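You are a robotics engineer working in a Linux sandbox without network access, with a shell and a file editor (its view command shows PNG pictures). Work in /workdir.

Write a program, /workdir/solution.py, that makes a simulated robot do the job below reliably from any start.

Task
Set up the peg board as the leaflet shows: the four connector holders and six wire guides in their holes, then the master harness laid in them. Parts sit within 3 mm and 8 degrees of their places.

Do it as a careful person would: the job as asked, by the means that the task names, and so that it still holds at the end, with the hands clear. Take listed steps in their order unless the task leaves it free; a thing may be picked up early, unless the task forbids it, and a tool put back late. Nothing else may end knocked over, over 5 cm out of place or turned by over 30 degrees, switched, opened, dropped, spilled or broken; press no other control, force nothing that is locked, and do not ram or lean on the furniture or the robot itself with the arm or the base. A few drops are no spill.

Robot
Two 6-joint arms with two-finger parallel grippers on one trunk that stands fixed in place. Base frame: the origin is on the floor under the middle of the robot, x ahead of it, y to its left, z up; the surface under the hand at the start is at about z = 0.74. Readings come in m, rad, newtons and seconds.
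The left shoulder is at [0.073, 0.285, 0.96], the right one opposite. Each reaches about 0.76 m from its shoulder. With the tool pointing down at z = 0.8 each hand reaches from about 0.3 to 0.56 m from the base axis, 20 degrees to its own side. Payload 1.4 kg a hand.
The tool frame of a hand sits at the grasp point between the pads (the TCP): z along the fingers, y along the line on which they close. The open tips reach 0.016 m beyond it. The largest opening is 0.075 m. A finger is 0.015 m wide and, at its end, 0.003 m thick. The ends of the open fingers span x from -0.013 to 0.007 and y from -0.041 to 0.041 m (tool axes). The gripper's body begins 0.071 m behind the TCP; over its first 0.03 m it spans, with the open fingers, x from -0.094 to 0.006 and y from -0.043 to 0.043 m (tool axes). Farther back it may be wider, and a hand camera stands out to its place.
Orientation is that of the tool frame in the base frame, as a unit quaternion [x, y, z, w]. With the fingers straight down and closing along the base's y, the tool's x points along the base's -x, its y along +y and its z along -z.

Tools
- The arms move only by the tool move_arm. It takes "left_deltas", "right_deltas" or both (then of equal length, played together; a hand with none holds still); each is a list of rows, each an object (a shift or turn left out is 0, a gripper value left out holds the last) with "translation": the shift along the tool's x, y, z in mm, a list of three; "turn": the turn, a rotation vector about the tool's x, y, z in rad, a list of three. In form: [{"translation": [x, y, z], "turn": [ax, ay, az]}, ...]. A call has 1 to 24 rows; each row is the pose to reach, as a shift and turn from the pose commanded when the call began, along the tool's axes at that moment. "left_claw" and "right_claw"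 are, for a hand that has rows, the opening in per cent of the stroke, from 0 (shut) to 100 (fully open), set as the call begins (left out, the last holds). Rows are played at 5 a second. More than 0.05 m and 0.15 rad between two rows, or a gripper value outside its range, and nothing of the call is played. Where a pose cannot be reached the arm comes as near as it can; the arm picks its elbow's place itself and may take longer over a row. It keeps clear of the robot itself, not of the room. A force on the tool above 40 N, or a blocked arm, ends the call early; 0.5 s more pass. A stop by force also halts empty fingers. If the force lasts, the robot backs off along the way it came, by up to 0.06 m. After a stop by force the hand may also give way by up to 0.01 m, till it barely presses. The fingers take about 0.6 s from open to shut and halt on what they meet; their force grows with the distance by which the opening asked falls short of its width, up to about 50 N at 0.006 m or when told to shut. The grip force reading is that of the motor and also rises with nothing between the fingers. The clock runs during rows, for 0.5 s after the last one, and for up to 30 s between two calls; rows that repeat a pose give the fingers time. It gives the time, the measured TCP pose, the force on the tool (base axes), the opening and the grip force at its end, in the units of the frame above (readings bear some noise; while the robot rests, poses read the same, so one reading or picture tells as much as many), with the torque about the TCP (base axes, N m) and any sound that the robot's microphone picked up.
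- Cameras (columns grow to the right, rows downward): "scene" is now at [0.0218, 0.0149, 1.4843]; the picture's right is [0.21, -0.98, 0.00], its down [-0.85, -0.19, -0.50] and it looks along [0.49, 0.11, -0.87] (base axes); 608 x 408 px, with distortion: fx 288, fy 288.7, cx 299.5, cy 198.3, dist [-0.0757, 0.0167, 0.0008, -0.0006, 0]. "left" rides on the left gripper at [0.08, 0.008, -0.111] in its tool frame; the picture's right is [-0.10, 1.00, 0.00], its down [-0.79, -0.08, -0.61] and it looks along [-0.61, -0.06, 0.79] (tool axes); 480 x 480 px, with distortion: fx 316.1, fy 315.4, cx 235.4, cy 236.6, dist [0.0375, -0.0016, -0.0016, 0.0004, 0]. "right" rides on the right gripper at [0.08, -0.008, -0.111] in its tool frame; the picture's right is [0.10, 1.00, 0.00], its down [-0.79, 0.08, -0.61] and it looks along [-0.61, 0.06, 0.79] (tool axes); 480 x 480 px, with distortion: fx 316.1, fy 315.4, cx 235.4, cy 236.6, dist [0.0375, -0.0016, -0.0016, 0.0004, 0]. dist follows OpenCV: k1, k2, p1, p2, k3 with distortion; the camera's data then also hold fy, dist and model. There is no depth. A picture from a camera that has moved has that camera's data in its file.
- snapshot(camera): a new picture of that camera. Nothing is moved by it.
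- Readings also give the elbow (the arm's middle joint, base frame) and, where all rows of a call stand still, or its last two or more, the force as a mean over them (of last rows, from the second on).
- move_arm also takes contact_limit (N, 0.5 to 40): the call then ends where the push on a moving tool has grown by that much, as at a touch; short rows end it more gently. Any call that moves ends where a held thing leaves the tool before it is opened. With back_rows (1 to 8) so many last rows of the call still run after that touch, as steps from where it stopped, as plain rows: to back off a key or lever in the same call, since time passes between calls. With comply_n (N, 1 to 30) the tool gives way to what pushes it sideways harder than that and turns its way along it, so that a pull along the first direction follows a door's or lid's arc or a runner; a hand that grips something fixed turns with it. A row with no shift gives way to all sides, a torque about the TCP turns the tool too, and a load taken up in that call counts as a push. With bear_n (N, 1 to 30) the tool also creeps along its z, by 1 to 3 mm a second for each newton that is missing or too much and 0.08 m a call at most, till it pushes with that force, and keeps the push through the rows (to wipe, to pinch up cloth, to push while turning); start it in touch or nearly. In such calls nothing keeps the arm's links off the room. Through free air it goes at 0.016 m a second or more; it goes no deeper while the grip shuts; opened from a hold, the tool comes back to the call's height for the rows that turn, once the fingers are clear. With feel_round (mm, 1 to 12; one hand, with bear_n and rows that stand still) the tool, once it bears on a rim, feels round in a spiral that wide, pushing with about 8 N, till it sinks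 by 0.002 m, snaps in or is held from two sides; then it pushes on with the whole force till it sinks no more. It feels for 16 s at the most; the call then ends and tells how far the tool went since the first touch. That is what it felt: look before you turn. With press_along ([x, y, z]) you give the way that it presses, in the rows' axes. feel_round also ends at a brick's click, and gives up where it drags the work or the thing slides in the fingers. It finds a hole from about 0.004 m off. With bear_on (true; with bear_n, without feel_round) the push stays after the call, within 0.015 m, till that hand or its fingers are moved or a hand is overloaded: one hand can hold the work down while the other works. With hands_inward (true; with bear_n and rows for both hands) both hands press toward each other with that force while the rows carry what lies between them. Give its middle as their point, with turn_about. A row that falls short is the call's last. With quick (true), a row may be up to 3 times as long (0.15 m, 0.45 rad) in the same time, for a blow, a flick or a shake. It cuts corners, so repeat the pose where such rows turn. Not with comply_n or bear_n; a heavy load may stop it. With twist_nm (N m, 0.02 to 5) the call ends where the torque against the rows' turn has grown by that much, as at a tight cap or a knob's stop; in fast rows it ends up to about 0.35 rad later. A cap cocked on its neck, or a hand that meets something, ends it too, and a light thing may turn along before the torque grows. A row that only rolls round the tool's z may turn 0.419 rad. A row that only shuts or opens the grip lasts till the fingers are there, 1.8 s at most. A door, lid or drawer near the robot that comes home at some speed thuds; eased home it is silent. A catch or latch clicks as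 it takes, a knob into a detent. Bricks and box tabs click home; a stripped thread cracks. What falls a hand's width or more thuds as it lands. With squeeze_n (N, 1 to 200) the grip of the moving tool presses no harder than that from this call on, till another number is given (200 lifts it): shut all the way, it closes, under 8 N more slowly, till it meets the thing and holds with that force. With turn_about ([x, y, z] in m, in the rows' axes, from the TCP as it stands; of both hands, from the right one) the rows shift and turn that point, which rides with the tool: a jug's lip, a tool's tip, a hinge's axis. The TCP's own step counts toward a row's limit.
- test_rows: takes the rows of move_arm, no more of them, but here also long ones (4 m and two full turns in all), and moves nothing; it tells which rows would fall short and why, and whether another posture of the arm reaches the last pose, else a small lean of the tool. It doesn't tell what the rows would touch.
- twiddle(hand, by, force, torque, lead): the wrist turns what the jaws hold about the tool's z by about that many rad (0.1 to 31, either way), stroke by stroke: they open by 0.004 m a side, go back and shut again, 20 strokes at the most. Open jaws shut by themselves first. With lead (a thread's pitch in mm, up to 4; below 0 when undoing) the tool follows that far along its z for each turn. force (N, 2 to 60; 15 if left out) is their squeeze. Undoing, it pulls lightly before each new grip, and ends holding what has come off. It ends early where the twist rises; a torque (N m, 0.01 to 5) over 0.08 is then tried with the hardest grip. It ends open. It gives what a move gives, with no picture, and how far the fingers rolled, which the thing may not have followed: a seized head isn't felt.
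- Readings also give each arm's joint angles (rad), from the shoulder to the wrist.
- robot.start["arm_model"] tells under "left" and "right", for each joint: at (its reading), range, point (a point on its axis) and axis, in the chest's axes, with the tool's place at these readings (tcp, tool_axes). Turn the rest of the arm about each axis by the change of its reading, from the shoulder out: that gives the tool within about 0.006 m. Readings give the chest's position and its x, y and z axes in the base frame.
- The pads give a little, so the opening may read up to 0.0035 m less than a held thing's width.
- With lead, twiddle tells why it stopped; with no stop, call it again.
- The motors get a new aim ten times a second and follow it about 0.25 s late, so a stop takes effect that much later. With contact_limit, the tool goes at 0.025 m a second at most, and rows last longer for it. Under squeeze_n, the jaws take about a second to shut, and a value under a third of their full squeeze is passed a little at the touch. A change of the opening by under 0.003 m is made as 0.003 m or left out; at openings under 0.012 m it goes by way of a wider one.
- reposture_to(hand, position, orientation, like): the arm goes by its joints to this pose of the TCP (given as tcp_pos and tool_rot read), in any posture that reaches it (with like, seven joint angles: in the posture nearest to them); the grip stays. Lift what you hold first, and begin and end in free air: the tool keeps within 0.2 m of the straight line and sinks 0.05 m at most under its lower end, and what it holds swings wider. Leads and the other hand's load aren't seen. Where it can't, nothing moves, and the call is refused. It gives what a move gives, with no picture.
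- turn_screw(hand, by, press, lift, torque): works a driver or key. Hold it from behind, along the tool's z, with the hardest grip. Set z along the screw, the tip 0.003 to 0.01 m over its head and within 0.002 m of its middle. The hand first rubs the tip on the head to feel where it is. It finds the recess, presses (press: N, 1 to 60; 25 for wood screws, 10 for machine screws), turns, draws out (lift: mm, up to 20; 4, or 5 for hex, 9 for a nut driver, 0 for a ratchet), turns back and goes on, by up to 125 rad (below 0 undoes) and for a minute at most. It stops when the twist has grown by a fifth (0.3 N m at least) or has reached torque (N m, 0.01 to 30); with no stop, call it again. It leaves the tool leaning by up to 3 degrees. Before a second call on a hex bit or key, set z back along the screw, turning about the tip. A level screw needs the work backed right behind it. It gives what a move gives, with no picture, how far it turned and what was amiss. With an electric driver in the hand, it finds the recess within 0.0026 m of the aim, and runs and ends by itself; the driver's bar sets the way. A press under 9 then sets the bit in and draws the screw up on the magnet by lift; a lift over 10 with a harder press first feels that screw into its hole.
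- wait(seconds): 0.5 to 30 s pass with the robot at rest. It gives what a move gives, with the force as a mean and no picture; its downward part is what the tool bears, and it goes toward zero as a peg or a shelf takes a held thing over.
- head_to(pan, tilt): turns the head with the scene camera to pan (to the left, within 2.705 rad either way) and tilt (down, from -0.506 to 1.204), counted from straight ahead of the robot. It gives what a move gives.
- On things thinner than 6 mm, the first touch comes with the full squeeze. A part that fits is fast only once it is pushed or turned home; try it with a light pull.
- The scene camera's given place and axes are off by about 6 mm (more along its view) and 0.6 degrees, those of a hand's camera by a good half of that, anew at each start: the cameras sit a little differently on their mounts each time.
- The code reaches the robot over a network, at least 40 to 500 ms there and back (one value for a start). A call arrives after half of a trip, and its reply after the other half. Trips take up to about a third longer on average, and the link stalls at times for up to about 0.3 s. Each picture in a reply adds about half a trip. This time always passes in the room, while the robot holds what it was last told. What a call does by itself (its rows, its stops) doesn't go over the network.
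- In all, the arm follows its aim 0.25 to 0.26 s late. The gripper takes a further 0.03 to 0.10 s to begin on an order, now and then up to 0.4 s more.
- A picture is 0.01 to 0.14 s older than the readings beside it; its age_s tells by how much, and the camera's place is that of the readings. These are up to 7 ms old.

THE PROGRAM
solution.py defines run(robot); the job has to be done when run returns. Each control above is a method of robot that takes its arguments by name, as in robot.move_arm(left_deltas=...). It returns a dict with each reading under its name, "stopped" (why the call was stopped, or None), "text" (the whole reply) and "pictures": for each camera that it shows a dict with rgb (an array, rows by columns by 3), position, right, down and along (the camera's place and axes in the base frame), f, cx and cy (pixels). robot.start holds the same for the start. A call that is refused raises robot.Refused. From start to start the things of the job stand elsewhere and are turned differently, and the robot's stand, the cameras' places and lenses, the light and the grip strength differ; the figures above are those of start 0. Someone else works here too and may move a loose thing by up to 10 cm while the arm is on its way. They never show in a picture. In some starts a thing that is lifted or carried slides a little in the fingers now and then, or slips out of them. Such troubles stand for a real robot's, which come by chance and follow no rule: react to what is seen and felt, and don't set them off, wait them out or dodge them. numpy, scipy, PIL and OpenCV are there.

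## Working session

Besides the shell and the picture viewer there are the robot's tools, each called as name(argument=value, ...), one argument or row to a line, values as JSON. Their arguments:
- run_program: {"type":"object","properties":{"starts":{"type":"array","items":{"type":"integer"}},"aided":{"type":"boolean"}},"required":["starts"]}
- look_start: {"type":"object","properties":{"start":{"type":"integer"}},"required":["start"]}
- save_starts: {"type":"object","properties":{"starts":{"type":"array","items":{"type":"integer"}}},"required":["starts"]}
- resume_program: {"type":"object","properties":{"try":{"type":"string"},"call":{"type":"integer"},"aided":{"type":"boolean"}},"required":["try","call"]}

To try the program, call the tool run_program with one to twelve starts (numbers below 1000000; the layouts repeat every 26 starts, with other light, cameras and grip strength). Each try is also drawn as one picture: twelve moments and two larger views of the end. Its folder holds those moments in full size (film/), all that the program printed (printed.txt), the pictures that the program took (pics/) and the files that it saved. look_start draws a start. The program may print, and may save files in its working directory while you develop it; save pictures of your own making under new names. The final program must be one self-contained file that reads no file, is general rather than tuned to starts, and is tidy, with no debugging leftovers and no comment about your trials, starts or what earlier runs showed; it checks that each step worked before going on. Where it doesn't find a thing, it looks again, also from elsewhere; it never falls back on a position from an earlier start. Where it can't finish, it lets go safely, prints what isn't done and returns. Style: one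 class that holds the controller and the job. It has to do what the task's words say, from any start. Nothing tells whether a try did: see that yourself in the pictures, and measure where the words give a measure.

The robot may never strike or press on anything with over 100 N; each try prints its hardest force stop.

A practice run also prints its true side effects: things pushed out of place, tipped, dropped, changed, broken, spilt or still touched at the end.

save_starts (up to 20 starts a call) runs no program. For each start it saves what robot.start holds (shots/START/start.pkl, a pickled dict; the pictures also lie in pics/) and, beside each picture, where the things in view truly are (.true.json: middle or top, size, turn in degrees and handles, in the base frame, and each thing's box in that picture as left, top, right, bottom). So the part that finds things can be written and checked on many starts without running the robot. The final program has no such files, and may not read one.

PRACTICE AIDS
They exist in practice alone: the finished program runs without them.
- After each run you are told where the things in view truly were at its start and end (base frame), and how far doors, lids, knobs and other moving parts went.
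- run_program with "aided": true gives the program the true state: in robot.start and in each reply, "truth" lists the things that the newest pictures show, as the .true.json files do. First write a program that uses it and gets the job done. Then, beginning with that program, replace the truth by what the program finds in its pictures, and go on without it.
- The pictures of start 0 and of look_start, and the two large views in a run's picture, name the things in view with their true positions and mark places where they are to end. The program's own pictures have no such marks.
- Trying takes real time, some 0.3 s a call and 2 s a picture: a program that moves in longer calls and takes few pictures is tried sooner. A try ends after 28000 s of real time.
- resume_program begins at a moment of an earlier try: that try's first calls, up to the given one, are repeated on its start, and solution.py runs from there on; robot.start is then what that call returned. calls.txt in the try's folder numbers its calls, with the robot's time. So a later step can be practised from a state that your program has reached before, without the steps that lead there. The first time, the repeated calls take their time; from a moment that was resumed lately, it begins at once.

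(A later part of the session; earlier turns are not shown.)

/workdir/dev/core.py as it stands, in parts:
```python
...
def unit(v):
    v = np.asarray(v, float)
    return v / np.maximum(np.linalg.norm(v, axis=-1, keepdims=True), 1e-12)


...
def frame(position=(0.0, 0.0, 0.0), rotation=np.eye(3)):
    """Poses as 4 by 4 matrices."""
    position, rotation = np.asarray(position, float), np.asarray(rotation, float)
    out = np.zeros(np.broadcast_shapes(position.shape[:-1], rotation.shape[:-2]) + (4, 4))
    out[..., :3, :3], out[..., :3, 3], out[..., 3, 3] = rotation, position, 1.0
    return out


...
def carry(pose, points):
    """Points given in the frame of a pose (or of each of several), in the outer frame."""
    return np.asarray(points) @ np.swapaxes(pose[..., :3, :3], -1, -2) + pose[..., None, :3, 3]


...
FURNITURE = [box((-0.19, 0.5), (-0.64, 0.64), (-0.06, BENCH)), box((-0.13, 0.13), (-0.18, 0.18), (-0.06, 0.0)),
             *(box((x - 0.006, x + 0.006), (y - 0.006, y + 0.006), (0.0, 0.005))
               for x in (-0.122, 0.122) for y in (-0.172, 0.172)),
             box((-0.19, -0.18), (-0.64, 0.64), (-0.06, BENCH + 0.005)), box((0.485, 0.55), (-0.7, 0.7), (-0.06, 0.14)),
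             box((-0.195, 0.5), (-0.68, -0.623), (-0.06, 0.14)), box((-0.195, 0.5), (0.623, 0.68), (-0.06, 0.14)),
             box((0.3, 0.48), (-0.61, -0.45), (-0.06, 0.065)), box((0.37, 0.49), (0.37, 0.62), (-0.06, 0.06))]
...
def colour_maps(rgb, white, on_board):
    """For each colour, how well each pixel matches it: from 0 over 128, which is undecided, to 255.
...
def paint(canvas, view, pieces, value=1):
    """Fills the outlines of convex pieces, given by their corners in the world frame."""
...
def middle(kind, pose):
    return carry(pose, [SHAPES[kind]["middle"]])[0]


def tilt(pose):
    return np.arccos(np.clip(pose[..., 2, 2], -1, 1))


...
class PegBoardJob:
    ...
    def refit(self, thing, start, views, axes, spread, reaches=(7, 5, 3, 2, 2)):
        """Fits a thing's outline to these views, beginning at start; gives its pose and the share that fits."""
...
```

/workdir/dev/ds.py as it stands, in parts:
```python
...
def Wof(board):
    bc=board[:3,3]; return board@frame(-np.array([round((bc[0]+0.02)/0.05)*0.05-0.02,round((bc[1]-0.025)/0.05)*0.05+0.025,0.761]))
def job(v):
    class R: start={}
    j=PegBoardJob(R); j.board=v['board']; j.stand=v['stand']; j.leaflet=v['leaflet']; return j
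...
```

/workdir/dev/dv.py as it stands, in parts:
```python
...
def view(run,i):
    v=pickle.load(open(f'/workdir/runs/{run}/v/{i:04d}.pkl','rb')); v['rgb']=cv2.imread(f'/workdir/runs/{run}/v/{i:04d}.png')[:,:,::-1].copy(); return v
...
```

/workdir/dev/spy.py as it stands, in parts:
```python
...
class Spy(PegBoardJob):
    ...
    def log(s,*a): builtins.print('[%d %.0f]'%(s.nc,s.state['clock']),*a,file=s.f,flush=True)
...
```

run_program(
  starts=[23,24,49,50,75,101],
  aided=true,
)

```text
start 23: the program ran to its end; ended at 920 s after 591 calls; force stops 0; side effects: none; picture: runs/024_start23/film.png
truly, at the start (base frame, m): wire guide middle [0.252, -0.331, 0.748], turned 3.0 degrees; wire guide middle [0.353, -0.326, 0.768], turned -54.0 degrees; wire guide middle [0.55, -0.306, 0.768], turned 27.0 degrees; wire guide middle [0.221, -0.427, 0.768], turned -164.0 degrees; wire guide middle [0.29, -0.559, 0.768], turned 49.0 degrees; wire guide middle [0.232, -0.189, 0.768], turned -58.0 degrees; connector holder middle [0.508, -0.335, 0.757], turned -158.0 degrees; connector holder middle [0.609, -0.423, 0.761], turned 17.0 degrees; connector holder middle [0.483, -0.578, 0.761], turned 13.0 degrees; connector holder middle [0.214, -0.283, 0.761], turned -117.0 degrees; master harness middle [0.415, 0.275, 0.748], turned -102.0 degrees; peg stand middle [0.385, -0.43, 0.75], turned -90.0 degrees
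truly, at the end (base frame, m): wire guide middle [0.33, -0.175, 0.775], turned 0.0 degrees; wire guide middle [0.38, -0.025, 0.775], turned 90.0 degrees; wire guide middle [0.43, -0.075, 0.775], turned 0.0 degrees; wire guide middle [0.38, -0.125, 0.775], turned -90.0 degrees; wire guide middle [0.38, -0.225, 0.775], turned -90.0 degrees; wire guide middle [0.28, -0.225, 0.775], turned -90.0 degrees; connector holder middle [0.38, 0.027, 0.768], turned -90.0 degrees; connector holder middle [0.482, -0.075, 0.768], turned 180.0 degrees; connector holder middle [0.38, -0.277, 0.768], turned 90.0 degrees; connector holder middle [0.28, -0.277, 0.768], turned 90.0 degrees; master harness middle [0.381, -0.126, 0.783], turned -90.0 degrees; parts bin middle [0.29, 0.625, 0.777], turned -178.0 degrees; peg stand middle [0.385, -0.43, 0.75], turned -90.0 degrees; wire spool middle [0.27, -0.835, 0.77], turned 0.0 degrees
The peg board is set up and the harness is laid in.

start 24: the program ran to its end; ended at 1172 s after 739 calls; force stops 0; side effects: none; picture: runs/024_start24/film.png
truly, at the start (base frame, m): wire guide middle [0.401, -0.608, 0.768], turned -162.0 degrees; wire guide middle [0.417, -0.326, 0.756], turned -90.0 degrees; wire guide middle [0.571, -0.212, 0.768], turned -14.0 degrees; wire guide middle [0.22, -0.375, 0.768], turned -71.0 degrees; wire guide middle [0.609, -0.451, 0.768], turned 168.0 degrees; wire guide middle [0.558, -0.264, 0.768], turned -168.0 degrees; connector holder middle [0.213, -0.22, 0.761], turned -109.0 degrees; connector holder middle [0.293, -0.328, 0.757], turned -8.0 degrees; connector holder middle [0.47, -0.602, 0.761], turned 4.0 degrees; connector holder middle [0.33, -0.536, 0.757],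 turned -31.0 degrees; master harness middle [0.456, 0.276, 0.748], turned 165.0 degrees; peg stand middle [0.385, -0.43, 0.75], turned -90.0 degrees
truly, at the end (base frame, m): wire guide middle [0.38, -0.025, 0.775], turned -90.0 degrees; wire guide middle [0.33, -0.175, 0.775], turned 0.0 degrees; wire guide middle [0.38, -0.225, 0.775], turned 90.0 degrees; wire guide middle [0.43, -0.075, 0.775], turned 0.0 degrees; wire guide middle [0.28, -0.225, 0.775], turned -90.0 degrees; wire guide middle [0.38, -0.125, 0.775], turned -90.0 degrees; connector holder middle [0.38, 0.027, 0.768], turned -90.0 degrees; connector holder middle [0.482, -0.075, 0.768], turned 180.0 degrees; connector holder middle [0.38, -0.277, 0.768], turned 90.0 degrees; connector holder middle [0.28, -0.277, 0.768], turned 90.0 degrees; master harness middle [0.382, -0.124, 0.783], turned -90.0 degrees; parts bin middle [0.29, 0.625, 0.777], turned -178.0 degrees; peg stand middle [0.385, -0.43, 0.75], turned -90.0 degrees; wire spool middle [0.27, -0.835, 0.77], turned 0.0 degrees
Setback: the orange guide is not where it was
The peg board is set up and the harness is laid in.

start 49: the program ran to its end; ended at 1142 s after 679 calls; force stops 0; side effects: none; picture: runs/024_start49/film.png
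truly, at the start (base frame, m): wire guide middle [0.252, -0.331, 0.748], turned 3.0 degrees; wire guide middle [0.353, -0.326, 0.768], turned -54.0 degrees; wire guide middle [0.55, -0.306, 0.768], turned 27.0 degrees; wire guide middle [0.221, -0.427, 0.768], turned -164.0 degrees; wire guide middle [0.289, -0.559, 0.768], turned 49.0 degrees; wire guide middle [0.232, -0.189, 0.768], turned -58.0 degrees; connector holder middle [0.508, -0.335, 0.757], turned -158.0 degrees; connector holder middle [0.609, -0.423, 0.761], turned 17.0 degrees; connector holder middle [0.483, -0.578, 0.761], turned 13.0 degrees; connector holder middle [0.214, -0.283, 0.761], turned -117.0 degrees; master harness middle [0.415, 0.274, 0.748], turned -102.0 degrees; peg stand middle [0.385, -0.43, 0.75], turned -90.0 degrees
truly, at the end (base frame, m): wire guide middle [0.33, -0.175, 0.775], turned 0.0 degrees; wire guide middle [0.38, -0.125, 0.775], turned 90.0 degrees; wire guide middle [0.43, -0.075, 0.775], turned 0.0 degrees; wire guide middle [0.38, -0.025, 0.775], turned -90.0 degrees; wire guide middle [0.38, -0.225, 0.775], turned 90.0 degrees; wire guide middle [0.28, -0.225, 0.775], turned 90.0 degrees; connector holder middle [0.38, 0.027, 0.768], turned -90.0 degrees; connector holder middle [0.482, -0.075, 0.768], turned 180.0 degrees; connector holder middle [0.38, -0.277, 0.768], turned 90.0 degrees; connector holder middle [0.28, -0.277, 0.768], turned 90.0 degrees; master harness middle [0.38, -0.126, 0.783], turned -90.0 degrees; parts bin middle [0.29, 0.625, 0.777], turned -178.0 degrees; peg stand middle [0.385, -0.43, 0.75], turned -90.0 degrees; wire spool middle [0.27, -0.835, 0.77], turned 0.0 degrees
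Setback: the yellow holder is not where it was
Setback: the yellow holder is not where it was
Setback: the yellow holder is not where it was
The peg board is set up and the harness is laid in.

start 50: the program ran to its end; ended at 1279 s after 659 calls; force stops 0; side effects: none; picture: runs/024_start50/film.png
truly, at the start (base frame, m): wire guide middle [0.401, -0.608, 0.768], turned -162.0 degrees; wire guide middle [0.417, -0.326, 0.756], turned -90.0 degrees; wire guide middle [0.571, -0.212, 0.768], turned -14.0 degrees; wire guide middle [0.22, -0.375, 0.768], turned -71.0 degrees; wire guide middle [0.609, -0.451, 0.768], turned 168.0 degrees; wire guide middle [0.558, -0.264, 0.768], turned -168.0 degrees; connector holder middle [0.213, -0.22, 0.761], turned -109.0 degrees; connector holder middle [0.293, -0.328, 0.757], turned -8.0 degrees; connector holder middle [0.47, -0.602, 0.761], turned 4.0 degrees; connector holder middle [0.33, -0.536, 0.757], turned -31.0 degrees; master harness middle [0.456, 0.276, 0.748], turned 165.0 degrees; peg stand middle [0.385, -0.43, 0.75], turned -90.0 degrees
truly, at the end (base frame, m): wire guide middle [0.38, -0.025, 0.775], turned -90.0 degrees; wire guide middle [0.33, -0.175, 0.775], turned 0.0 degrees; wire guide middle [0.38, -0.225, 0.775], turned 90.0 degrees; wire guide middle [0.43, -0.075, 0.775], turned 0.0 degrees; wire guide middle [0.28, -0.225, 0.775], turned -90.0 degrees; wire guide middle [0.38, -0.125, 0.775], turned -90.0 degrees; connector holder middle [0.38, 0.027, 0.768], turned -90.0 degrees; connector holder middle [0.482, -0.075, 0.768], turned 180.0 degrees; connector holder middle [0.38, -0.277, 0.768], turned 90.0 degrees; connector holder middle [0.28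, -0.277, 0.768], turned 90.0 degrees; master harness middle [0.381, -0.124, 0.783], turned -90.0 degrees; parts bin middle [0.29, 0.625, 0.777], turned -178.0 degrees; peg stand middle [0.385, -0.43, 0.75], turned -90.0 degrees; wire spool middle [0.27, -0.835, 0.77], turned 0.0 degrees
The peg board is set up and the harness is laid in.

start 75: the program ran to its end; ended at 1006 s after 607 calls; force stops 0; side effects: none; picture: runs/024_start75/film.png
truly, at the start (base frame, m): wire guide middle [0.252, -0.331, 0.748], turned 3.0 degrees; wire guide middle [0.353, -0.326, 0.768], turned -54.0 degrees; wire guide middle [0.55, -0.306, 0.768], turned 27.0 degrees; wire guide middle [0.221, -0.427, 0.768], turned -164.0 degrees; wire guide middle [0.289, -0.559, 0.768], turned 49.0 degrees; wire guide middle [0.232, -0.189, 0.768], turned -58.0 degrees; connector holder middle [0.508, -0.335, 0.757], turned -158.0 degrees; connector holder middle [0.609, -0.423, 0.761], turned 17.0 degrees; connector holder middle [0.483, -0.578, 0.761], turned 13.0 degrees; connector holder middle [0.214, -0.283, 0.761], turned -117.0 degrees; master harness middle [0.415, 0.274, 0.748], turned -102.0 degrees; peg stand middle [0.385, -0.43, 0.75], turned -90.0 degrees
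truly, at the end (base frame, m): wire guide middle [0.33, -0.175, 0.775], turned 0.0 degrees; wire guide middle [0.38, -0.025, 0.775], turned 90.0 degrees; wire guide middle [0.43, -0.075, 0.775], turned 0.0 degrees; wire guide middle [0.38, -0.225, 0.775], turned 90.0 degrees; wire guide middle [0.38, -0.125, 0.775], turned 90.0 degrees; wire guide middle [0.28, -0.225, 0.775], turned -90.0 degrees; connector holder middle [0.38, 0.027, 0.768], turned -90.0 degrees; connector holder middle [0.482, -0.075, 0.768], turned -180.0 degrees; connector holder middle [0.38, -0.277, 0.768], turned 90.0 degrees; connector holder middle [0.28, -0.277, 0.768], turned 90.0 degrees; master harness middle [0.381, -0.126, 0.783], turned -90.0 degrees; parts bin middle [0.29, 0.625, 0.777], turned -178.0 degrees; peg stand middle [0.385, -0.43, 0.75], turned -90.0 degrees; wire spool middle [0.27, -0.835, 0.77], turned 0.0 degrees
Setback: the fingers did not get the yellow holder
The peg board is set up and the harness is laid in.

start 101: the program ran to its end; ended at 1131 s after 655 calls; force stops 0; side effects: none; picture: runs/024_start101/film.png
truly, at the start (base frame, m): wire guide middle [0.252, -0.331, 0.748], turned 3.0 degrees; wire guide middle [0.353, -0.326, 0.768], turned -54.0 degrees; wire guide middle [0.55, -0.306, 0.768], turned 27.0 degrees; wire guide middle [0.221, -0.427, 0.768], turned -164.0 degrees; wire guide middle [0.289, -0.559, 0.768], turned 49.0 degrees; wire guide middle [0.232, -0.189, 0.768], turned -58.0 degrees; connector holder middle [0.508, -0.335, 0.757], turned -158.0 degrees; connector holder middle [0.609, -0.423, 0.761], turned 17.0 degrees; connector holder middle [0.483, -0.578, 0.761], turned 13.0 degrees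; connector holder middle [0.214, -0.283, 0.761], turned -117.0 degrees; master harness middle [0.415, 0.274, 0.748], turned -102.0 degrees; peg stand middle [0.385, -0.43, 0.75], turned -90.0 degrees
truly, at the end (base frame, m): wire guide middle [0.33, -0.175, 0.775], turned 0.0 degrees; wire guide middle [0.38, -0.025, 0.775], turned 90.0 degrees; wire guide middle [0.43, -0.075, 0.775], turned 0.0 degrees; wire guide middle [0.38, -0.225, 0.775], turned -90.0 degrees; wire guide middle [0.28, -0.225, 0.775], turned 90.0 degrees; wire guide middle [0.38, -0.125, 0.775], turned 90.0 degrees; connector holder middle [0.38, 0.027, 0.768], turned -90.0 degrees; connector holder middle [0.482, -0.075, 0.768], turned 180.0 degrees; connector holder middle [0.38, -0.277, 0.768], turned 90.0 degrees; connector holder middle [0.28, -0.277, 0.768], turned 90.0 degrees; master harness middle [0.381, -0.125, 0.783], turned -90.0 degrees; parts bin middle [0.29, 0.625, 0.777], turned -178.0 degrees; peg stand middle [0.385, -0.43, 0.75], turned -90.0 degrees; wire spool middle [0.27, -0.835, 0.77], turned 0.0 degrees
The peg board is set up and the harness is laid in.
```

```bash
cd /workdir/runs; for r in 49 75; do echo == $r; grep -n -A7 "TAKE yellow" 024_start$r/log.txt | cut -c1-190 | head -50; done; echo == 24; grep -B12 -A8 TROUBLE 024_start24/log.txt | cut -c1-190; echo; grep -h "TAKE" 024_start23/log.txt 024_start50/log.txt | cut -c1-150
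```

```text
== 49
40:[178 322] TAKE yellow2 (233,-298,-7 t0 y17) right g2008 w36 lean 30>30 to (100,50,0 t0 y180) cpu 25
41-[182 329]  note yellow2 False seat None 
42-[182 329]   confirm v58 0 [0.34] moved [2.4, -2.5, 1.0] 0.1 deg TRUE err [4.6, -3.4, 1.4] tilt 0/0 yaw 17/17
43-[182 329] TROUBLE RuntimeError('the yellow holder is not where it was')
44-[182 329] STOCK
45-[195 356] survey 1 spots, views 60 - 63 cpu 27
46-[195 356]  identify yellow2 [221.6, -304.2] share 0.94 lead 0.30 (232,-298,-7 t0 y17) TRUE err [0.9, -0.3, -0.2] tilt 0/0 yaw 17/17
47-[195 356]  note yellow2 (232,-298,-7 t0 y17) seat None TRUE err [0.9, -0.3, -0.2] tilt 0/0 yaw 17/17
--
49:[195 356] TAKE yellow2 (232,-298,-7 t0 y17) right g2968 w36 lean 30>30 to (100,50,0 t0 y180) cpu 28
50-[198 360]  note yellow2 False seat None 
51-[198 360]   confirm v64 0 [0.26] moved [5.5, -4.4, 1.5] 0.2 deg TRUE err [6.4, -4.7, 1.3] tilt 0/0 yaw 17/17
52-[198 360] TROUBLE RuntimeError('the yellow holder is not where it was')
53-[198 360] STOCK
54-[210 381] survey 1 spots, views 66 - 69 cpu 29
55-[210 381]  identify yellow2 [221.7, -304.3] share 0.94 lead 0.32 (230,-297,-7 t0 y17) TRUE err [-0.6, -0.0, -0.3] tilt 0/0 yaw 17/17
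56-[210 381]  note yellow2 (230,-297,-7 t0 y17) seat None TRUE err [-0.6, -0.0, -0.3] tilt 0/0 yaw 17/17
--
85:[282 487] TAKE yellow2 (230,-297,-7 t0 y17) right g2967 w36 lean 30>30 to (100,50,0 t0 y180) cpu 33
86-[286 496]  note yellow2 False seat None 
87-[286 496]   confirm v83 0 [0.31] moved [5.9, -4.5, 1.5] 0.2 deg TRUE err [5.3, -4.5, 1.2] tilt 0/0 yaw 17/17
88-[286 496] TROUBLE RuntimeError('the yellow holder is not where it was')
89-[286 496] STOCK
90-[298 518] survey 1 spots, views 85 - 88 cpu 34
91-[298 518]  identify yellow2 [222.0, -304.4] share 0.94 lead 0.30 (230,-297,-7 t0 y17) TRUE err [-0.9, -0.1, 0.2] tilt 0/0 yaw 17/17
92-[298 518]  note yellow2 (230,-297,-7 t0 y17) seat None TRUE err [-0.9, -0.1, 0.2] tilt 0/0 yaw 17/17
--
94:[298 518] TAKE yellow2 (230,-297,-7 t0 y17) right g282 w34 lean 22>22 to (100,-50,0 t0 y90) cpu 37
95-[301 524]   confirm v89 0 [0.92] moved [2.0, -0.2, 0.5] 0.2 deg TRUE err [1.1, -0.3, 0.7] tilt 0/0 yaw 17/17
96-[304 528]   confirm v90 0 [0.93] moved [-1.3, -1.0, -1.0] 0.1 deg TRUE err [-0.2, -1.3, -0.2] tilt 0/0 yaw 17/17
97-[308 535]   grip w33.6 glides [[-0.2, -0.5, -1.1], [0.3, 0.3, 0.1], [-1.1, -1.4, -1.1], [-0.3, -1.2, -0.9]]
98-[310 538]   hold v91 0 w33.4 0.89 False chg [-0.2, 0.2, -0.1] [-0.3, 0.4, 0.3] TRUE err [0.1, -1.4, 1.6] tilt 1/2 yaw 16/17
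99-[313 544]   hold v92 1 w33.4 0.79 0.81 chg [-0.3, 0.0, 0.1] [-0.2, 0.3, 0.1] TRUE err [0.5, 0.2, 0.8] tilt 1/2 yaw 90/90
100-[313 544]  insert (100,-50,0 t0 y90)
101-[315 546]   hold v93 1 w33.4 0.75 False chg [-0.1, -0.0, 0.1] [-0.2, 0.0, -0.0] TRUE err [0.2, -0.3, 0.0] tilt 0/1 yaw 90/91
--
106:[326 562] TAKE yellow2 (100,-50,0 t0 y91) right g1440 w34 lean 0>0 to (100,50,0 t0 y180) cpu 38
107-[330 571]   confirm v95 1 [0.95] moved [0.1, -0.3, -0.1] 0.1 deg TRUE err [0.1, -0.0, -0.0] tilt 0/0 yaw 91/91
108-[333 574]   confirm v96 1 [0.94] moved [-0.0, -0.0, 0.1] 0.0 deg TRUE err [0.1, -0.0, 0.0] tilt 0/0 yaw 91/91
109-[338 583]   grip w33.3 glides [[0.8, -2.1, -0.6], [0.5, -0.9, 0.3], [-2.1, 0.1, 0.5], [-0.7, 1.1, 0.9]]
110-[340 586]   hold v97 1 w33.3 0.93 False chg [-0.0, 0.1, -0.2] [-0.2, -0.3, -0.1] TRUE err [0.2, -0.0, -0.2] tilt 0/0 yaw 91/91
111-[343 591]   hold v98 1 w33.3 0.94 False chg [0.2, -0.1, -0.3] [-0.1, -0.1, -0.1] TRUE err [-0.2, -0.0, 0.3] tilt 0/0 yaw 180/180
112-[343 591]  insert (100,50,0 t0 y180)
113-[345 594]   hold v99 1 w33.3 0.9 False chg [0.2, -0.0, -0.1] [-0.0, -0.1, -0.0] TRUE err [-0.5, -0.2, 0.1] tilt 0/1 yaw -180/-180
== 75
40:[164 291] TAKE yellow2 (232,-297,-7 t0 y17) right g2392 w36 lean 30>30 to (100,50,0 t0 y180) cpu 25
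41-[168 298]   confirm v57 0 [0.9] moved [3.8, -0.9, 1.7] 0.1 deg TRUE err [5.2, -0.3, 1.4] tilt 0/0 yaw 17/17
42-[171 302]   confirm v58 0 [0.91] moved [-1.9, 1.6, -0.8] 0.1 deg TRUE err [3.2, 1.4, 0.7] tilt 0/0 yaw 17/17
43-[176 310]   grip w13.4 glides [[-3.9, -0.4, -2.3], [-1.4, 0.3, -1.4], [9.4, -0.5, 10.8], [0.3, 0.4, -0.6]]
44-[177 312]  note yellow2 False seat None 
45-[177 312] TROUBLE RuntimeError('the fingers did not get the yellow holder')
46-[178 315] STOCK
47-[188 334] survey 1 spots, views 60 - 62 cpu 26
--
54:[195 347] TAKE yellow2 (197,-262,-1 t90 y-13) right g594 w34 lean 22>28 to (75,-66,13 t40 y-90) cpu 34
55-[198 357]   confirm v66 0 [0.9] moved [-0.8, -0.2, -0.1] 1.5 deg TRUE err [0.4, 0.6, -0.1] tilt 91/90 yaw -156/26
56-[201 360]   confirm v67 0 [0.86] moved [0.3, 0.3, 0.0] 0.5 deg TRUE err [0.8, 0.8, -0.1] tilt 91/90 yaw -154/26
57-[204 366]   grip w33.3 glides [[2.0, 0.3, 5.4], [0.4, -0.6, 1.7], [0.5, 1.1, 0.6], [0.5, 0.2, 0.1]]
58-[206 370]   hold v68 0 w33.3 0.81 False chg [0.4, 0.1, -0.3] [-0.2, 0.7, 0.1] TRUE err [0.2, 0.5, 0.8] tilt 90/90 yaw -158/34
59-[210 377]   hold v69 1 w33.3 0.93 False chg [-0.1, 0.0, 0.1] [-0.0, 0.2, -0.0] TRUE err [0.5, -0.3, 0.4] tilt 40/40 yaw -90/-90
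60-[210 377]  lay (75,-66,13 t40 y-90)
61-[212 379]   hold v70 1 w33.3 0.93 False chg [-0.1, -0.0, 0.1] [-0.1, 0.1, 0.0] TRUE err [0.2, -0.1, -0.1] tilt 40/40 yaw -90/-90
--
66:[226 405] TAKE yellow2 (76,-65,13 t40 y-90) right g378 w34 lean 18>22 to (100,50,0 t0 y180) cpu 36
67-[229 412]   confirm v74 1 [0.92] moved [0.0, 0.0, 0.1] 0.2 deg TRUE err [0.0, 0.2, 0.2] tilt 40/40 yaw -90/-90
68-[232 415]   confirm v75 1 [0.92] moved [-0.0, 0.0, -0.0] 0.2 deg TRUE err [0.0, 0.2, 0.2] tilt 40/40 yaw -90/-90
69-[235 420]   grip w33.4 glides [[1.0, 0.2, -0.1], [1.1, 1.2, 1.0], [0.5, 0.1, -0.1], [0.6, 1.0, 0.3]]
70-[237 423]   hold v76 1 w33.4 0.91 False chg [-0.2, 0.0, 0.2] [-0.2, 0.5, 0.1] TRUE err [0.5, 0.6, -0.1] tilt 41/41 yaw -90/-90
71-[241 430]   hold v77 1 w33.4 0.76 0.76 chg [0.1, 0.0, -0.3] [-0.1, 0.0, 0.1] TRUE err [-0.6, 0.0, -0.1] tilt 0/0 yaw -180/-180
72-[241 430]  insert (100,50,0 t0 y180)
73-[243 432]   hold v78 0 w33.4 0.87 False chg [-0.1, 0.0, -0.1] [-0.0, -0.3, -0.0] TRUE err [-0.1, 0.2, 0.4] tilt 0/0 yaw -180/-180
== 24
[461 703]   confirm v109 0 [0.84] moved [-0.8, -0.5, 0.0] 0.2 deg TRUE err [-0.7, -0.6, 0.3] tilt 0/0 yaw 110/-71
[464 707]   confirm v110 0 [0.88] moved [0.4, -0.9, 0.1] 0.0 deg TRUE err [-0.3, -1.5, 0.4] tilt 0/0 yaw 110/-71
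[467 712]   grip w9.1 glides [[-0.4, -0.5, -2.1], [1.0, -0.1, -1.0], [1.0, 0.1, -0.7], [1.0, -0.0, 0.5]]
[469 715]   hold v111 0 w9.0 0.84 False chg [0.3, 0.0, 0.1] [-0.0, 0.4, 0.0] TRUE err [-1.0, -0.5, 1.2] tilt 1/0 yaw 110/-70
[472 720]   hold v112 1 w9.0 0.64 0.88 chg [1.6, 0.0, 15.6] [-0.1, -17.0, 0.1] TRUE err [0.4, 0.1, -10.6] tilt 17/1 yaw 180/0
[476 728]   hold v113 1 w9.0 0.8 0.8 chg [0.0, -0.0, 0.0] [-0.0, 0.0, 0.0] TRUE err [-0.2, 2.8, -10.1] tilt 1/16 yaw 0/-179
[476 728]  insert (50,50,0 t0 y-0)
[478 731]   hold v114 1 w9.0 0.8 False chg [-0.0, -0.0, 0.0] [-0.0, 0.0, 0.0] TRUE err [0.3, 3.2, -10.4] tilt 1/16 yaw -0/-180
[486 740]   land 6 steps [-1.6, 0.1, -3.5]
[490 746]   pushed [[2.5, 1.3, 3.1], [2.8, 2.0, 7.5], [2.8, 4.0, 16.4], [4.5, 5.8, 27.3]] [-3.4, -5.8, 14.2]
[495 754]  note orange4 False seat None 
[495 754]   confirm v115 1 [0.09] moved [0.0, 0.0, 0.0] 0.0 deg TRUE err [-6.0, 46.0, 0.0] tilt 0/90 yaw -0/173
[495 754] TROUBLE RuntimeError('the orange guide is not where it was')
[495 754] STOCK
[508 778] survey 1 spots, views 117 - 120 cpu 46
[508 778]  identify orange4 [56.8, -1.1] share 0.88 lead 0.80 (58,18,14 t90 y-6) TRUE err [0.5, 0.3, 0.2] tilt 90/90 yaw -6/173
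[508 778]  note orange4 (58,18,14 t90 y-6) seat None TRUE err [0.5, 0.3, 0.2] tilt 90/90 yaw -6/173
[508 778] stock done; missing [] True True
[508 778] TAKE orange5 (36,-213,-11 t63 y91) right g298 w28 lean 26>38 to (-100,0,0 t0 y-90) cpu 51
[512 789]   confirm v121 0 [0.84] moved [-0.8, -0.4, 0.4] 0.3 deg TRUE err [-0.6, -0.2, 0.9] tilt 63/63 yaw 91/-90
[515 792]   confirm v122 0 [0.79] moved [0.9, 0.3, -0.2] 0.3 deg TRUE err [0.3, 0.1, 0.6] tilt 63/63 yaw 91/-90

[107 192] TAKE red1 (106,-453,-6 t0 y13) right g286 w34 lean 8>8 to (0,-150,0 t0 y90) cpu 24
[135 243] TAKE blue0 (128,-215,-9 t46 y-158) right g2400 w36 lean 46>0 to (0,150,0 t0 y-90) cpu 25
[164 286] TAKE yellow2 (230,-297,-7 t0 y17) right g2008 w36 lean 30>30 to (100,50,0 t0 y180) cpu 26
[198 336] TAKE green3 (-167,-160,-7 t0 y-117) right g2982 w36 lean 30>30 to (-100,-0,0 t0 y-0) cpu 29
[228 380] TAKE green3 (-100,0,-0 t0 y-0) right g384 w34 lean 0>0 to (-100,-150,0 t0 y90) cpu 30
[278 444] TAKE orange4 (-27,-201,-7 t0 y-54) right g1152 w28 lean 0>0 to (0,100,0 t0 y90) cpu 33
[311 494] TAKE orange7 (-159,-302,-7 t0 y15) right g577 w28 lean 0>0 to (0,0,0 t0 y90) cpu 36
[338 534] TAKE orange8 (-90,-434,-6 t0 y-131) right g192 w28 lean 0>0 to (0,-100,0 t0 y90) cpu 37
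[368 583] TAKE orange6 (-148,-64,-7 t0 y122) right g482 w28 lean 7>8 to (-100,-100,0 t0 y90) cpu 39
[395 622] TAKE orange9 (171,-181,-7 t0 y27) right g668 w28 lean 15>15 to (50,50,0 t0 y-0) cpu 39
[435 673] TAKE orange5 (-114,-204,-12 t90 y-44) right g4277 w10 lean 7>8 to (75,-61,8 t90 y-90) cpu 46
[468 729] TAKE orange5 (74,-61,8 t90 y-146) right g466 w28 lean 37>52 to (100,-50,0 t0 y-0) cpu 50
[502 777] TAKE orange5 (100,-50,0 t0 y-0) right g192 w28 lean 0>0 to (-50,-50,0 t0 y-0) cpu 51
[554 860] TAKE master10 (33,401,-20 t0 y-102) left g104 w11 lean 7>8 to (0,0,14 t0 y-90) cpu 54
[96 202] TAKE red1 (93,-478,-6 t0 y4) right g286 w34 lean 7>8 to (0,-150,0 t0 y90) cpu 22
[127 265] TAKE blue0 (-168,-97,-6 t0 y-110) right g2978 w36 lean 15>15 to (0,150,0 t0 y-90) cpu 23
[159 321] TAKE green3 (-45,-411,-8 t46 y-31) right g2984 w36 lean 8>38 to (-100,0,0 t0 y0) cpu 28
[186 375] TAKE green3 (-100,-0,0 t0 y-0) right g384 w34 lean 0>0 to (-100,-150,0 t0 y90) cpu 29
[214 424] TAKE yellow2 (-84,-197,-4 t90 y-8) right g2226 w36 lean 22>21 to (68,-68,12 t46 y-135) cpu 31
[246 486] TAKE yellow2 (68,-67,12 t46 y-136) right g2398 w36 lean 39>8 to (100,50,0 t0 y180) cpu 33
[276 539] TAKE orange9 (23,-485,-6 t0 y18) right g192 w28 lean 0>0 to (0,100,0 t0 y90) cpu 36
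[344 646] TAKE orange6 (177,-139,-7 t0 y12) right g1438 w28 lean 7>8 to (0,0,0 t0 y90) cpu 38
[376 701] TAKE orange7 (190,-87,-7 t0 y-14) right g286 w28 lean 7>8 to (0,-100,0 t0 y90) cpu 39
[404 752] TAKE orange8 (234,-328,-7 t0 y-12) right g282 w28 lean 22>22 to (-100,-100,0 t0 y90) cpu 41
[434 806] TAKE orange5 (-160,-250,-7 t0 y-70) right g3588 w10 lean 15>15 to (50,50,0 t0 y0) cpu 42
[460 853] TAKE orange4 (36,-213,-11 t64 y91) right g298 w28 lean 26>38 to (-50,-50,0 t0 y180) cpu 43
[514 962] TAKE master10 (77,403,-20 t0 y165) left g545 w11 lean 7>8 to (0,312,-21 t0 y180) cpu 47
[550 1034] TAKE master10 (-1,311,-20 t0 y180) right g436 w11 lean 15>15 to (0,0,14 t0 y-90) cpu 50
[588 1123] TAKE master10 (2,-1,13 t0 y-90) right g434 w11 lean 7>8 to (0,0,14 t0 y-90) cpu 55
[622 1196] TAKE master10 (2,0,14 t0 y-90) right g434 w11 lean 8>8 to (0,0,14 t0 y-90) cpu 62
```

```bash
cd /workdir/dev; cat src/20_vision.py | sed -n 95,241p; cat ds.py | head -40
```

```text
FREE_SPREAD = np.r_[[0.4] * 3, [0.01] * 3]
FLAT_SPREAD = np.array([1e-6, 1e-6, 0.3, 0.05, 0.05, 1e-6])
PROPPED_SPREAD = np.array([0.25, 0.15, 0.3, 0.05, 0.05, 0.015])
FILLINGS = {kind: filling(SHAPES[kind]) for kind in ATTITUDES}


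def match_silhouettes(kind, colour, attitudes, centre, reach, views, screens):
    """For each attitude, the place near centre where its silhouettes cover most of the colour, and that score."""
    cell, size = 0.0025, 28
    steps = np.arange(-reach, reach + 1) * cell
    places = centre + box(steps, steps, steps)
    places = places[(places[:, 2] > BENCH_Z + 0.005) & (places[:, 2] < BOARD_Z + 0.035)]
    reach = int(1.5 * reach) + 1
    scores = np.zeros((len(places), len(attitudes)), np.float32)
    for view in views:
        sight = centre - view["pose"][:3, 3]
        distance, right = np.linalg.norm(sight), unit(np.cross(view["pose"][:3, 1], sight))
        axes = np.array([right, np.cross(unit(sight), right), unit(sight)])
        span = (np.arange(size + 2 * reach) - size / 2 - reach + 0.5) * cell
        patch = centre + box(span, span, (0.0,)) @ axes
        pixels = pixels_of(view, patch)
        evidence = match(view, colour, pixels)
        other = np.max([match(view, name, pixels) for name in COLOURS if name != colour], 0)
        evidence = np.where(other > 0, np.maximum(evidence, -0.3), evidence) * in_sight(view, patch, screens)
        evidence = np.where(match(view, "known " + colour, pixels) > 0, np.minimum(evidence, 0.0), evidence)
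        windows = sliding_window_view(evidence.astype(np.float32).reshape(len(span), -1), (size, size))
        local = (axes @ attitudes).astype(np.float32) @ FILLINGS[kind].T
        cells = local[:, :2] * (distance / cell / (distance + local[:, 2:])) + size / 2
        cells = np.clip(cells, 0, size - 1).astype(np.int32)
        templates = np.zeros((len(attitudes), size * size), np.float32)
        np.put_along_axis(templates, cells[:, 0] * size + cells[:, 1], 1.0, 1)
        local = (places - centre) @ axes.T
        shift = np.round(local[:, :2] * distance / cell / (distance + local[:, 2:])).astype(int)
        shift = np.clip(shift + reach, 0, 2 * reach)
        scores += (windows.reshape(-1, size * size) @ templates.T)[shift[:, 0] * (2 * reach + 1) + shift[:, 1]]
    lowest = (attitudes[:, 2] @ (SHAPES[kind]["corners"] - SHAPES[kind]["middle"]).T).min(1)
    scores[places[:, 2:] + lowest < BENCH_Z - 0.005] = -1e6
    return frame(places[scores.argmax(0)], attitudes) @ frame(-SHAPES[kind]["middle"]), scores.max(0)


def edge_points(shape, pose, view, screens, outline=True):
    """Points on the shape's edges that the view can see, their pixels, and the way across each edge in the picture."""
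    points, across = visible_edges(shape, carry(invert(pose), view["pose"][None, :3, 3])[0], outline)
    points, across = carry(pose, points), across @ pose[:3, :3].T
    towards = unit(view["pose"][:3, 3] - points)
    keep = in_sight(view, points + 0.002 * towards + 0.001 * across, screens)
    keep &= in_sight(view, points + 0.004 * towards - 0.001 * across, screens)
    pixels = pixels_of(view, points[keep])
    return points[keep], pixels, unit(pixels_of(view, points[keep] + 1e-4 * across[keep]) - pixels)


def find_edges(view, colour, pixels, normals, reach):
    """How far along the normals the colour's border lies from these pixels, and how clear it is."""
    steps = np.arange(-reach - 3, reach + 3.01, 0.5)
    lines = pixels[:, None] + steps[:, None] * normals[:, None]
    total = np.cumsum(sample(view["maps"][colour], lines), 1, dtype=float) / (12 * 127)
    total = np.c_[np.zeros(len(total)), total]
    drop = total[:, 6:-7] - total[:, :-13] - total[:, 13:] + total[:, 7:-6]
    best = (drop - 0.15 * np.abs(steps[6:-6]) / reach).argmax(1)
    rgb = sample(view["rgb"], lines).astype(float)
    rgb -= (0.5 if colour == "black" else 0.85) * rgb.mean(2, keepdims=True)
    change = np.linalg.norm(rgb[:, 2:] - rgb[:, :-2], axis=2)
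    peak = (change * (np.abs(steps[1:-1] - steps[6:-6][best, None]) <= 1.5)).argmax(1)
    around = np.clip(peak, 2, change.shape[1] - 3)[:, None] + np.arange(-2, 3)
    change = np.take_along_axis(change, around, 1)
    weight = np.maximum(change - 0.5 * change[:, 2:3], 0) + 1e-6
    clear = (drop[np.arange(len(best)), best] > 0.3) * np.clip(change[:, 2] / 12, 0, 1)
    return (weight * steps[1:-1][around]).sum(1) / weight.sum(1) - COLOUR_BLEED, clear


def fit_outline(items, start, views, screens, axes, spread, reaches):
    """Fits the outlines of coloured shapes that move as one; spread is the doubt in start, in the given axes.

    Each view may be slightly turned, and may show the shapes slightly swollen. Gives the pose, the share of
    the outline that lies on a border of its colour, and the views as turned to fit.
    """
    step, flaws, share = np.zeros(6), np.zeros((len(views), 3)), 0.0
    pose, turned = start, list(views)
    for reach in reaches:
        normal, pull, rows, good, count = np.diag(spread ** -2.0), -step / spread ** 2, [], 0.0, 0
        for view, flaw in zip(turned, flaws):
            doubt = np.r_[[(0.0012 if view["fixed"] else 0.005) if len(views) > 1 else 1e-6] * 2, 0.25]
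            local, right = np.diag(np.r_[np.ones(6), doubt ** -2]), np.r_[np.zeros(6), -flaw / doubt ** 2]
            for shape, colour in items:
                points, pixels, normals = edge_points(shape, pose, view, screens)
                apart = match(view, "known " + colour, pixels + 3 * normals) < 0
                points, pixels, normals = points[apart], pixels[apart], normals[apart]
                if len(points):
                    miss, clear = find_edges(view, colour, pixels + flaw[2] * normals, normals, reach)
                    moved = pixels_of(view, carry(axes @ nudge(1e-5 * np.eye(6)) @ invert(axes), points))
                    slope = np.vstack([((moved - pixels) * normals).sum(2) / 1e-5, view["f"] * normals[:, 1],
                                       -view["f"] * normals[:, 0], np.ones(len(points))])
                    weighted = slope * clear / (1 + (miss / (0.3 * reach)) ** 2) / 2
                    local, right = local + weighted @ slope.T, right + weighted @ miss
                    roughness = 2.2 if colour == "black" else 1.3
                    good, count = good + ((clear > 0.3) * np.exp(-(miss / roughness) ** 2)).sum(), count + len(points)
            rows.append(np.linalg.solve(local[6:, 6:], np.c_[local[6:, :6], right[6:]]))
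            normal += local[:6, :6] - local[:6, 6:] @ rows[-1][:, :6]
            pull += right[:6] - local[:6, 6:] @ rows[-1][:, 6]
        change = np.linalg.solve(normal, pull)
        step, flaws = step + change, flaws + [row[:, 6] - row[:, :6] @ change for row in rows]
        pose, share = axes @ nudge(step) @ invert(axes) @ start, (good + 6) / (count + 10)
        turned = [dict(view, pose=view["pose"] @ frame(rotation=turn(flaw * [1, 1, 0])))
                  for view, flaw in zip(views, flaws)]
    return pose, share, turned


def fit_connectors(start, sightings, spread):
    """Moves the harness from start till its connectors lie on the nearest sight lines; gives its pose and the gaps.

    A sighting is a connector's middle on the harness, a camera's place, and where that camera sees its colour.
    """
    step = np.zeros(6)
    for scale in (0.03, 0.02, 0.012, 0.008, 0.006, 0.006):
        poses, gaps = start @ nudge(step + np.vstack([np.zeros(6), 1e-5 * np.eye(6)])), []
        normal, pull = np.diag(spread ** -2.0), -step / spread ** 2
        for point, eye, spots in sightings:
            misses = np.cross(unit(spots - eye), carry(poses, [point]) - eye)
            misses = misses[:, np.linalg.norm(misses[0], axis=1).argmin()]
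            gaps.append(np.linalg.norm(misses[0]))
            slope = (misses[1:] - misses[0]) / 1e-5
            weighted = slope / (0.003 * (1 + (gaps[-1] / scale) ** 2)) ** 2
            normal, pull = normal + weighted @ slope.T, pull - weighted @ misses[0]
        step = step + np.linalg.solve(normal, pull)
    return start @ nudge(step), np.array(gaps)


def crease_contrast(shape, pose, views, screens):
    """The mean change of shade across the shape's visible edges, as far as the pictures have it just there."""
    contrasts = [np.zeros(1)]
    for view in views:
        _, pixels, normals = edge_points(shape, pose, view, screens, outline=False)
        if len(pixels):
            sides = pixels[:, None] + np.array([-1.3, 1.3])[:, None] * normals[:, None]
            shade = np.log(sample(view["rgb"], sides).sum(2) + 30.0)
            contrasts.append(np.minimum(np.abs(shade[:, 1] - shade[:, 0]) / 0.12, 1.0))
    return np.concatenate(contrasts).mean()


def coverage(shape, colour, pose, views, screens):
    """The mean match with the colour over the shape's inside, as far as the views can see it, or 0."""
    points = carry(pose, np.vstack([piece.mean(0) + 0.7 * (piece - piece.mean(0)) for piece in shape["pieces"]]))
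    matches = []
    for view in views:
        pixels = pixels_of(view, points[in_sight(view, points, screens)])
        matches += match(view, colour, pixels).tolist()
    return np.sum(matches) / max(len(matches), 8)
"""Evaluation cases: hand views with the true poses of the parts."""
from dv import *
import os,sys
def Wof(board):
    bc=board[:3,3]; return board@frame(-np.array([round((bc[0]+0.02)/0.05)*0.05-0.02,round((bc[1]-0.025)/0.05)*0.05+0.025,0.761]))
def job(v):
    class R: start={}
    j=PegBoardJob(R); j.board=v['board']; j.stand=v['stand']; j.leaflet=v['leaflet']; return j
def cases(run):
    p=f'/tmp/cases_{run}.pkl'
    if os.path.exists(p): return pickle.load(open(p,'rb'))
    V=[pickle.load(open(f,'rb')) for f in sorted(glob.glob(f'/workdir/runs/{run}/v/*.pkl'))]; out=[]
    if run.startswith('014'):
        from t24 import known
        k=known(run)
        for v in V: v['things']=k['parts']+[k['harness']]; v['stand']=k['stand']; v['leaflet']=k['leaflet']; v['held']=None
    for n,v in enumerate(V):
        if v['camera'] not in HANDS or n<12 or v['board'] is None: continue
        W=Wof(v['board']); poses=[]
        for i in range(10):
            kind=v['things'][i]['kind']
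            if v['held'] and v['held'][0]==i: T=v['tool']@v['held'][1]
            else: T=next((u['things'][i]['pose'] for u in V[n:n+60] if u['things'][i]['pose'] is not None),None)
            c=[t for t in v['truth'] if kind in t['name']]
            if T is not None and c:
                m=middle(kind,T); t=min(c,key=lambda t:np.linalg.norm(carry(W,[t['centre']])[0]-m)); tc=carry(W,[t['centre']])[0]
                if np.linalg.norm(tc-m)<0.008 and abs(np.degrees(tilt(T))-t['tilt'])<4:
                    R=T[:3,:3] if t['tilt']>1 else W[:3,:3]@about(2,np.radians(t['yaw']))
                    poses.append((frame(tc,R)@frame(-SHAPES[kind]['middle']),True)); continue
            poses.append((T,False))
        ok=[i for i,(T,g) in enumerate(poses) if g and np.linalg.norm(T[:3,3]-v['pose'][:3,3])<0.3 and ((abs(pixels_of(v,[middle(v['things'][i]['kind'],T)])[0]-240)<205).all())]
        if ok: out.append(dict(run=run,id=v['id'],ok=ok,poses=[T for T,_ in poses],held=v['held'] and v['held'][0],stand=v['stand'],leaflet=v['leaflet'],harness=v['things'][10]['pose']))
    pickle.dump(out,open(p,'wb')); return out
def load(c,maps=True):
    v=view(c['run'],c['id']); v['stand']=c['stand']; v['leaflet']=c['leaflet']; j=job(v)
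    for p,T in zip(j.parts,c['poses']): p['pose']=T
    j.harness['pose']=c['harness']
    if maps: v['maps']=colour_maps(v['rgb'],v['white'],paint(np.zeros(v['rgb'].shape[:2],np.uint8),v,[carry(v['board'],0.97*FURNITURE[1][1::2])])>0)
    return j,v
def samples(runs):
```

```bash
cd /workdir/dev; export OMP_NUM_THREADS=1 OPENBLAS_NUM_THREADS=1; cat > t67.py <<'E'
from ds import *
import re
from multiprocessing import Pool
def cs(run):
    out=[]; k=9
    for l in open(f'/workdir/runs/{run}/log.txt'):
        m=re.search(r'TAKE [a-z]+(\d+)',l)
        if m: i=int(m.group(1)); k=0
        m=re.search(r'confirm v(\d+)',l)
        if m and k<2 and i<10: out.append((run,int(m.group(1)),i,k)); k+=1
    return out
def load2(run,n):
    v=view(run,n); j=job(v)
    for a,b in zip(j.things,v['things']): a.update(b)
    v['maps']=colour_maps(v['rgb'],v['white'],paint(np.zeros(v['rgb'].shape[:2],np.uint8),v,[carry(v['board'],0.97*FURNITURE[1][1::2])])>0)
    return j,v
def one(c):
    run,n,i,k=c; j,v=load2(run,n); t=j.things[i]; pose=t['pose']; kind=t['kind']
    lean=0.002 if tilt(pose)<0.02 else 0.03; axes=frame(middle(kind,pose)); d=0.003 if k==0 else 0.002
    W=Wof(v['board']); tc=min((carry(W,[x['centre']])[0] for x in v['truth'] if kind in x['name']),key=lambda p:np.linalg.norm(p-axes[:3,3]),default=np.zeros(3))
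    res=[]
    for sp,re_ in (((d,d,0.001),(7,5,3,2,2)),((0.004,0.004,0.004),(14,10,7,5,3,2,2)),((0.02,0.02,0.02),(14,10,7,5,3,2,2,2))):
        p,s=j.refit(t,pose,[v],axes,(lean,lean,0.04,*sp),re_); res.append((middle(kind,p)-tc,s))
    return c,v['fixed'],t['colour'],unit(tc-v['pose'][:3,3]),res,tc
if __name__=='__main__':
    runs=sorted(os.path.basename(r) for p in ('019','021','024') for r in glob.glob(f'/workdir/runs/{p}_*'))
    with Pool(2) as P: R=P.map(one,[c for r in runs for c in cs(r)],8)
    pickle.dump(R,open('/tmp/R67.pkl','wb'))
    R=[r for r in R if np.linalg.norm(r[4][0][0])<0.02]
    for fx in (True,False):
        for k in (0,1):
            S=[r for r in R if r[1]==fx and r[0][3]==k]
            for m in range(3):
                d=np.array([r[4][m][0]@r[3] for r in S])*1000; z=np.array([r[4][m][0][2] for r in S])*1000; s=np.array([r[4][m][1] for r in S])
                print(fx,k,m,len(S),'depth mean %.2f sd %.2f p95 %.1f max %.1f | z sd %.2f max %.1f | share mean %.3f min %.2f'%(d.mean(),d.std(),np.percentile(abs(d),95),abs(d).max(),z.std(),abs(z).max(),s.mean(),s.min()))
    for r in sorted(R,key=lambda r:-np.linalg.norm(r[4][0][0]-r[4][2][0]))[:24]:
        print(r[0],int(r[1]),r[2],r[5].round(2)[:2],*['%s %.2f'%((1000*e).round(1),s) for e,s in r[4]])
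E
time python3 t67.py
```

```text
True 0 0 176 depth mean -0.18 sd 0.61 p95 1.0 max 3.4 | z sd 0.30 max 1.4 | share mean 0.909 min 0.66
True 0 1 176 depth mean -0.42 sd 1.00 p95 2.4 max 3.9 | z sd 0.76 max 3.6 | share mean 0.909 min 0.66
True 0 2 176 depth mean -0.51 sd 1.22 p95 2.8 max 4.8 | z sd 0.97 max 4.8 | share mean 0.908 min 0.66
True 1 0 154 depth mean -0.21 sd 0.58 p95 1.2 max 2.5 | z sd 0.39 max 1.7 | share mean 0.912 min 0.62
True 1 1 154 depth mean -0.29 sd 0.80 p95 1.8 max 3.1 | z sd 0.62 max 2.9 | share mean 0.913 min 0.63
True 1 2 154 depth mean -0.33 sd 0.88 p95 2.0 max 3.4 | z sd 0.69 max 3.1 | share mean 0.913 min 0.61
False 0 0 234 depth mean -0.33 sd 1.03 p95 2.0 max 8.5 | z sd 0.52 max 2.4 | share mean 0.910 min 0.26
False 0 1 234 depth mean -0.78 sd 1.08 p95 2.2 max 9.1 | z sd 0.81 max 3.6 | share mean 0.918 min 0.74
False 0 2 234 depth mean -0.91 sd 1.22 p95 2.6 max 9.1 | z sd 0.93 max 3.7 | share mean 0.919 min 0.74
False 1 0 252 depth mean -0.43 sd 0.99 p95 1.8 max 10.4 | z sd 0.56 max 2.3 | share mean 0.914 min 0.66
False 1 1 252 depth mean -0.39 sd 1.08 p95 1.7 max 10.5 | z sd 0.71 max 2.9 | share mean 0.915 min 0.66
False 1 2 252 depth mean -0.41 sd 1.12 p95 1.9 max 10.5 | z sd 0.77 max 3.1 | share mean 0.915 min 0.67
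('024_start49', 64, 2, 0) 0 yellow [ 0.59 -0.4 ] [ 6.4 -4.7  1.3] 0.26 [ 9.7 -2.   3.4] 0.93 [ 9.7 -2.   3.4] 0.93
('024_start49', 83, 2, 0) 0 yellow [ 0.59 -0.4 ] [ 5.3 -4.6  1.2] 0.31 [ 8.9 -2.   3. ] 0.93 [ 9.  -2.1  2.8] 0.93
('024_start49', 58, 2, 0) 0 yellow [ 0.59 -0.4 ] [ 4.6 -3.4  1.4] 0.34 [ 8.2 -1.6  2.3] 0.93 [ 8.3 -1.6  2.3] 0.93
('021_start41', 45, 3, 0) 1 green [ 0.34 -0.28] [0.  0.5 0.9] 0.90 [0.  0.7 3.6] 0.89 [0.  0.7 4.8] 0.88
('024_start24', 54, 3, 0) 0 green [ 0.32 -0.53] [ 1.  -0.9  0.7] 0.76 [ 1.5  0.  -0.8] 0.77 [ 2.2  1.  -2.4] 0.78
('021_start53', 45, 3, 0) 1 green [ 0.29 -0.32] [-0.1  0.   0.8] 0.88 [-0.1  0.1  2.9] 0.89 [-0.1  0.1  3.8] 0.90
('024_start24', 89, 7, 0) 0 orange [ 0.55 -0.26] [5.1 1.3 0.8] 0.91 [4.  0.9 3.2] 0.91 [3.9 0.8 3.5] 0.90
('021_start45', 56, 1, 0) 0 red [ 0.62 -0.47] [ 0.6 -0.3 -0.4] 0.95 [ 0.6 -0.2  1.6] 0.95 [ 0.6 -0.1  2.5] 0.96
('021_start56', 58, 0, 0) 0 blue [ 0.3  -0.23] [0.4 0.7 1. ] 0.84 [0.2 1.4 3. ] 0.84 [0.2 1.7 3.7] 0.84
('021_start56', 105, 4, 0) 0 orange [ 0.21 -0.24] [-0.2  0.1  0.5] 0.84 [-0.3  0.1  1.3] 0.84 [-0.8 -0.1  3.3] 0.84
('024_start24', 48, 0, 0) 1 blue [ 0.2  -0.22] [0.1 0.2 1.2] 0.91 [-0.5  0.3  2.9] 0.91 [-0.8  0.4  3.9] 0.91
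('024_start24', 69, 2, 0) 1 yellow [ 0.28 -0.32] [ 0.2 -1.   1.4] 0.86 [ 0.1 -2.3  3.1] 0.87 [ 0.1 -2.7  3.6] 0.87
('021_start45', 125, 9, 0) 1 orange [ 0.45 -0.33] [-0.2 -0.  -0.1] 0.91 [-0.3 -0.9  0.9] 0.91 [-0.3 -1.7  1.8] 0.91
('021_start56', 106, 4, 1) 0 orange [ 0.21 -0.24] [-0.5  0.1  0.6] 0.82 [-0.8 -0.   1.7] 0.82 [-1.1 -0.2  3.1] 0.81
('019_start26', 85, 2, 0) 0 yellow [ 0.56 -0.34] [-0.6  0.3  1.4] 0.85 [-1.4 -0.2  2.9] 0.85 [-1.7 -0.4  3.4] 0.85
('024_start23', 63, 3, 0) 0 green [ 0.22 -0.29] [ 0.6 -0.1 -0.4] 0.86 [ 0.8 -0.2 -1.9] 0.85 [ 0.9 -0.2 -2.6] 0.85
('021_start42', 101, 7, 0) 1 orange [ 0.5  -0.22] [-0.1  0.5 -0.6] 0.91 [-0.6  0.6  1. ] 0.91 [-0.8  0.6  1.5] 0.90
('019_start26', 105, 6, 0) 0 orange [ 0.55 -0.12] [-0.   0.6  0.5] 0.94 [-0.6  0.   1.9] 0.94 [-0.8 -0.1  2.3] 0.94
('024_start50', 94, 7, 0) 0 orange [ 0.57 -0.21] [7.9 1.2 1.3] 0.89 [6.9 1.3 3.3] 0.94 [7.  1.3 3.1] 0.95
('021_start42', 125, 9, 0) 0 orange [ 0.59 -0.23] [2.8 2.  0.2] 0.94 [2.7 1.5 1.7] 0.93 [2.7 1.4 2.1] 0.93
('021_start41', 105, 4, 0) 0 orange [ 0.24 -0.26] [ 0.  -0.7  0.9] 0.81 [-0.1 -0.3  2.1] 0.81 [-0.2 -0.1  2.7] 0.80
('021_start38', 106, 8, 0) 0 orange [ 0.69 -0.18] [1.  1.5 0.2] 0.92 [0.2 1.2 1. ] 0.93 [-0.3  1.   1.4] 0.92
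('021_start45', 119, 7, 0) 0 orange [ 0.62 -0.31] [-0.7  0.  -0.3] 0.93 [-1.5 -0.1  0.8] 0.94 [-1.8 -0.1  1.3] 0.94
('019_start26', 111, 9, 0) 0 orange [ 0.56 -0.24] [-0.   1.5  0.8] 0.94 [-0.1  1.9  1.8] 0.94 [-0.2  2.2  2.5] 0.95
real	0m46.137s
user	1m22.511s
sys	0m1.213s
```

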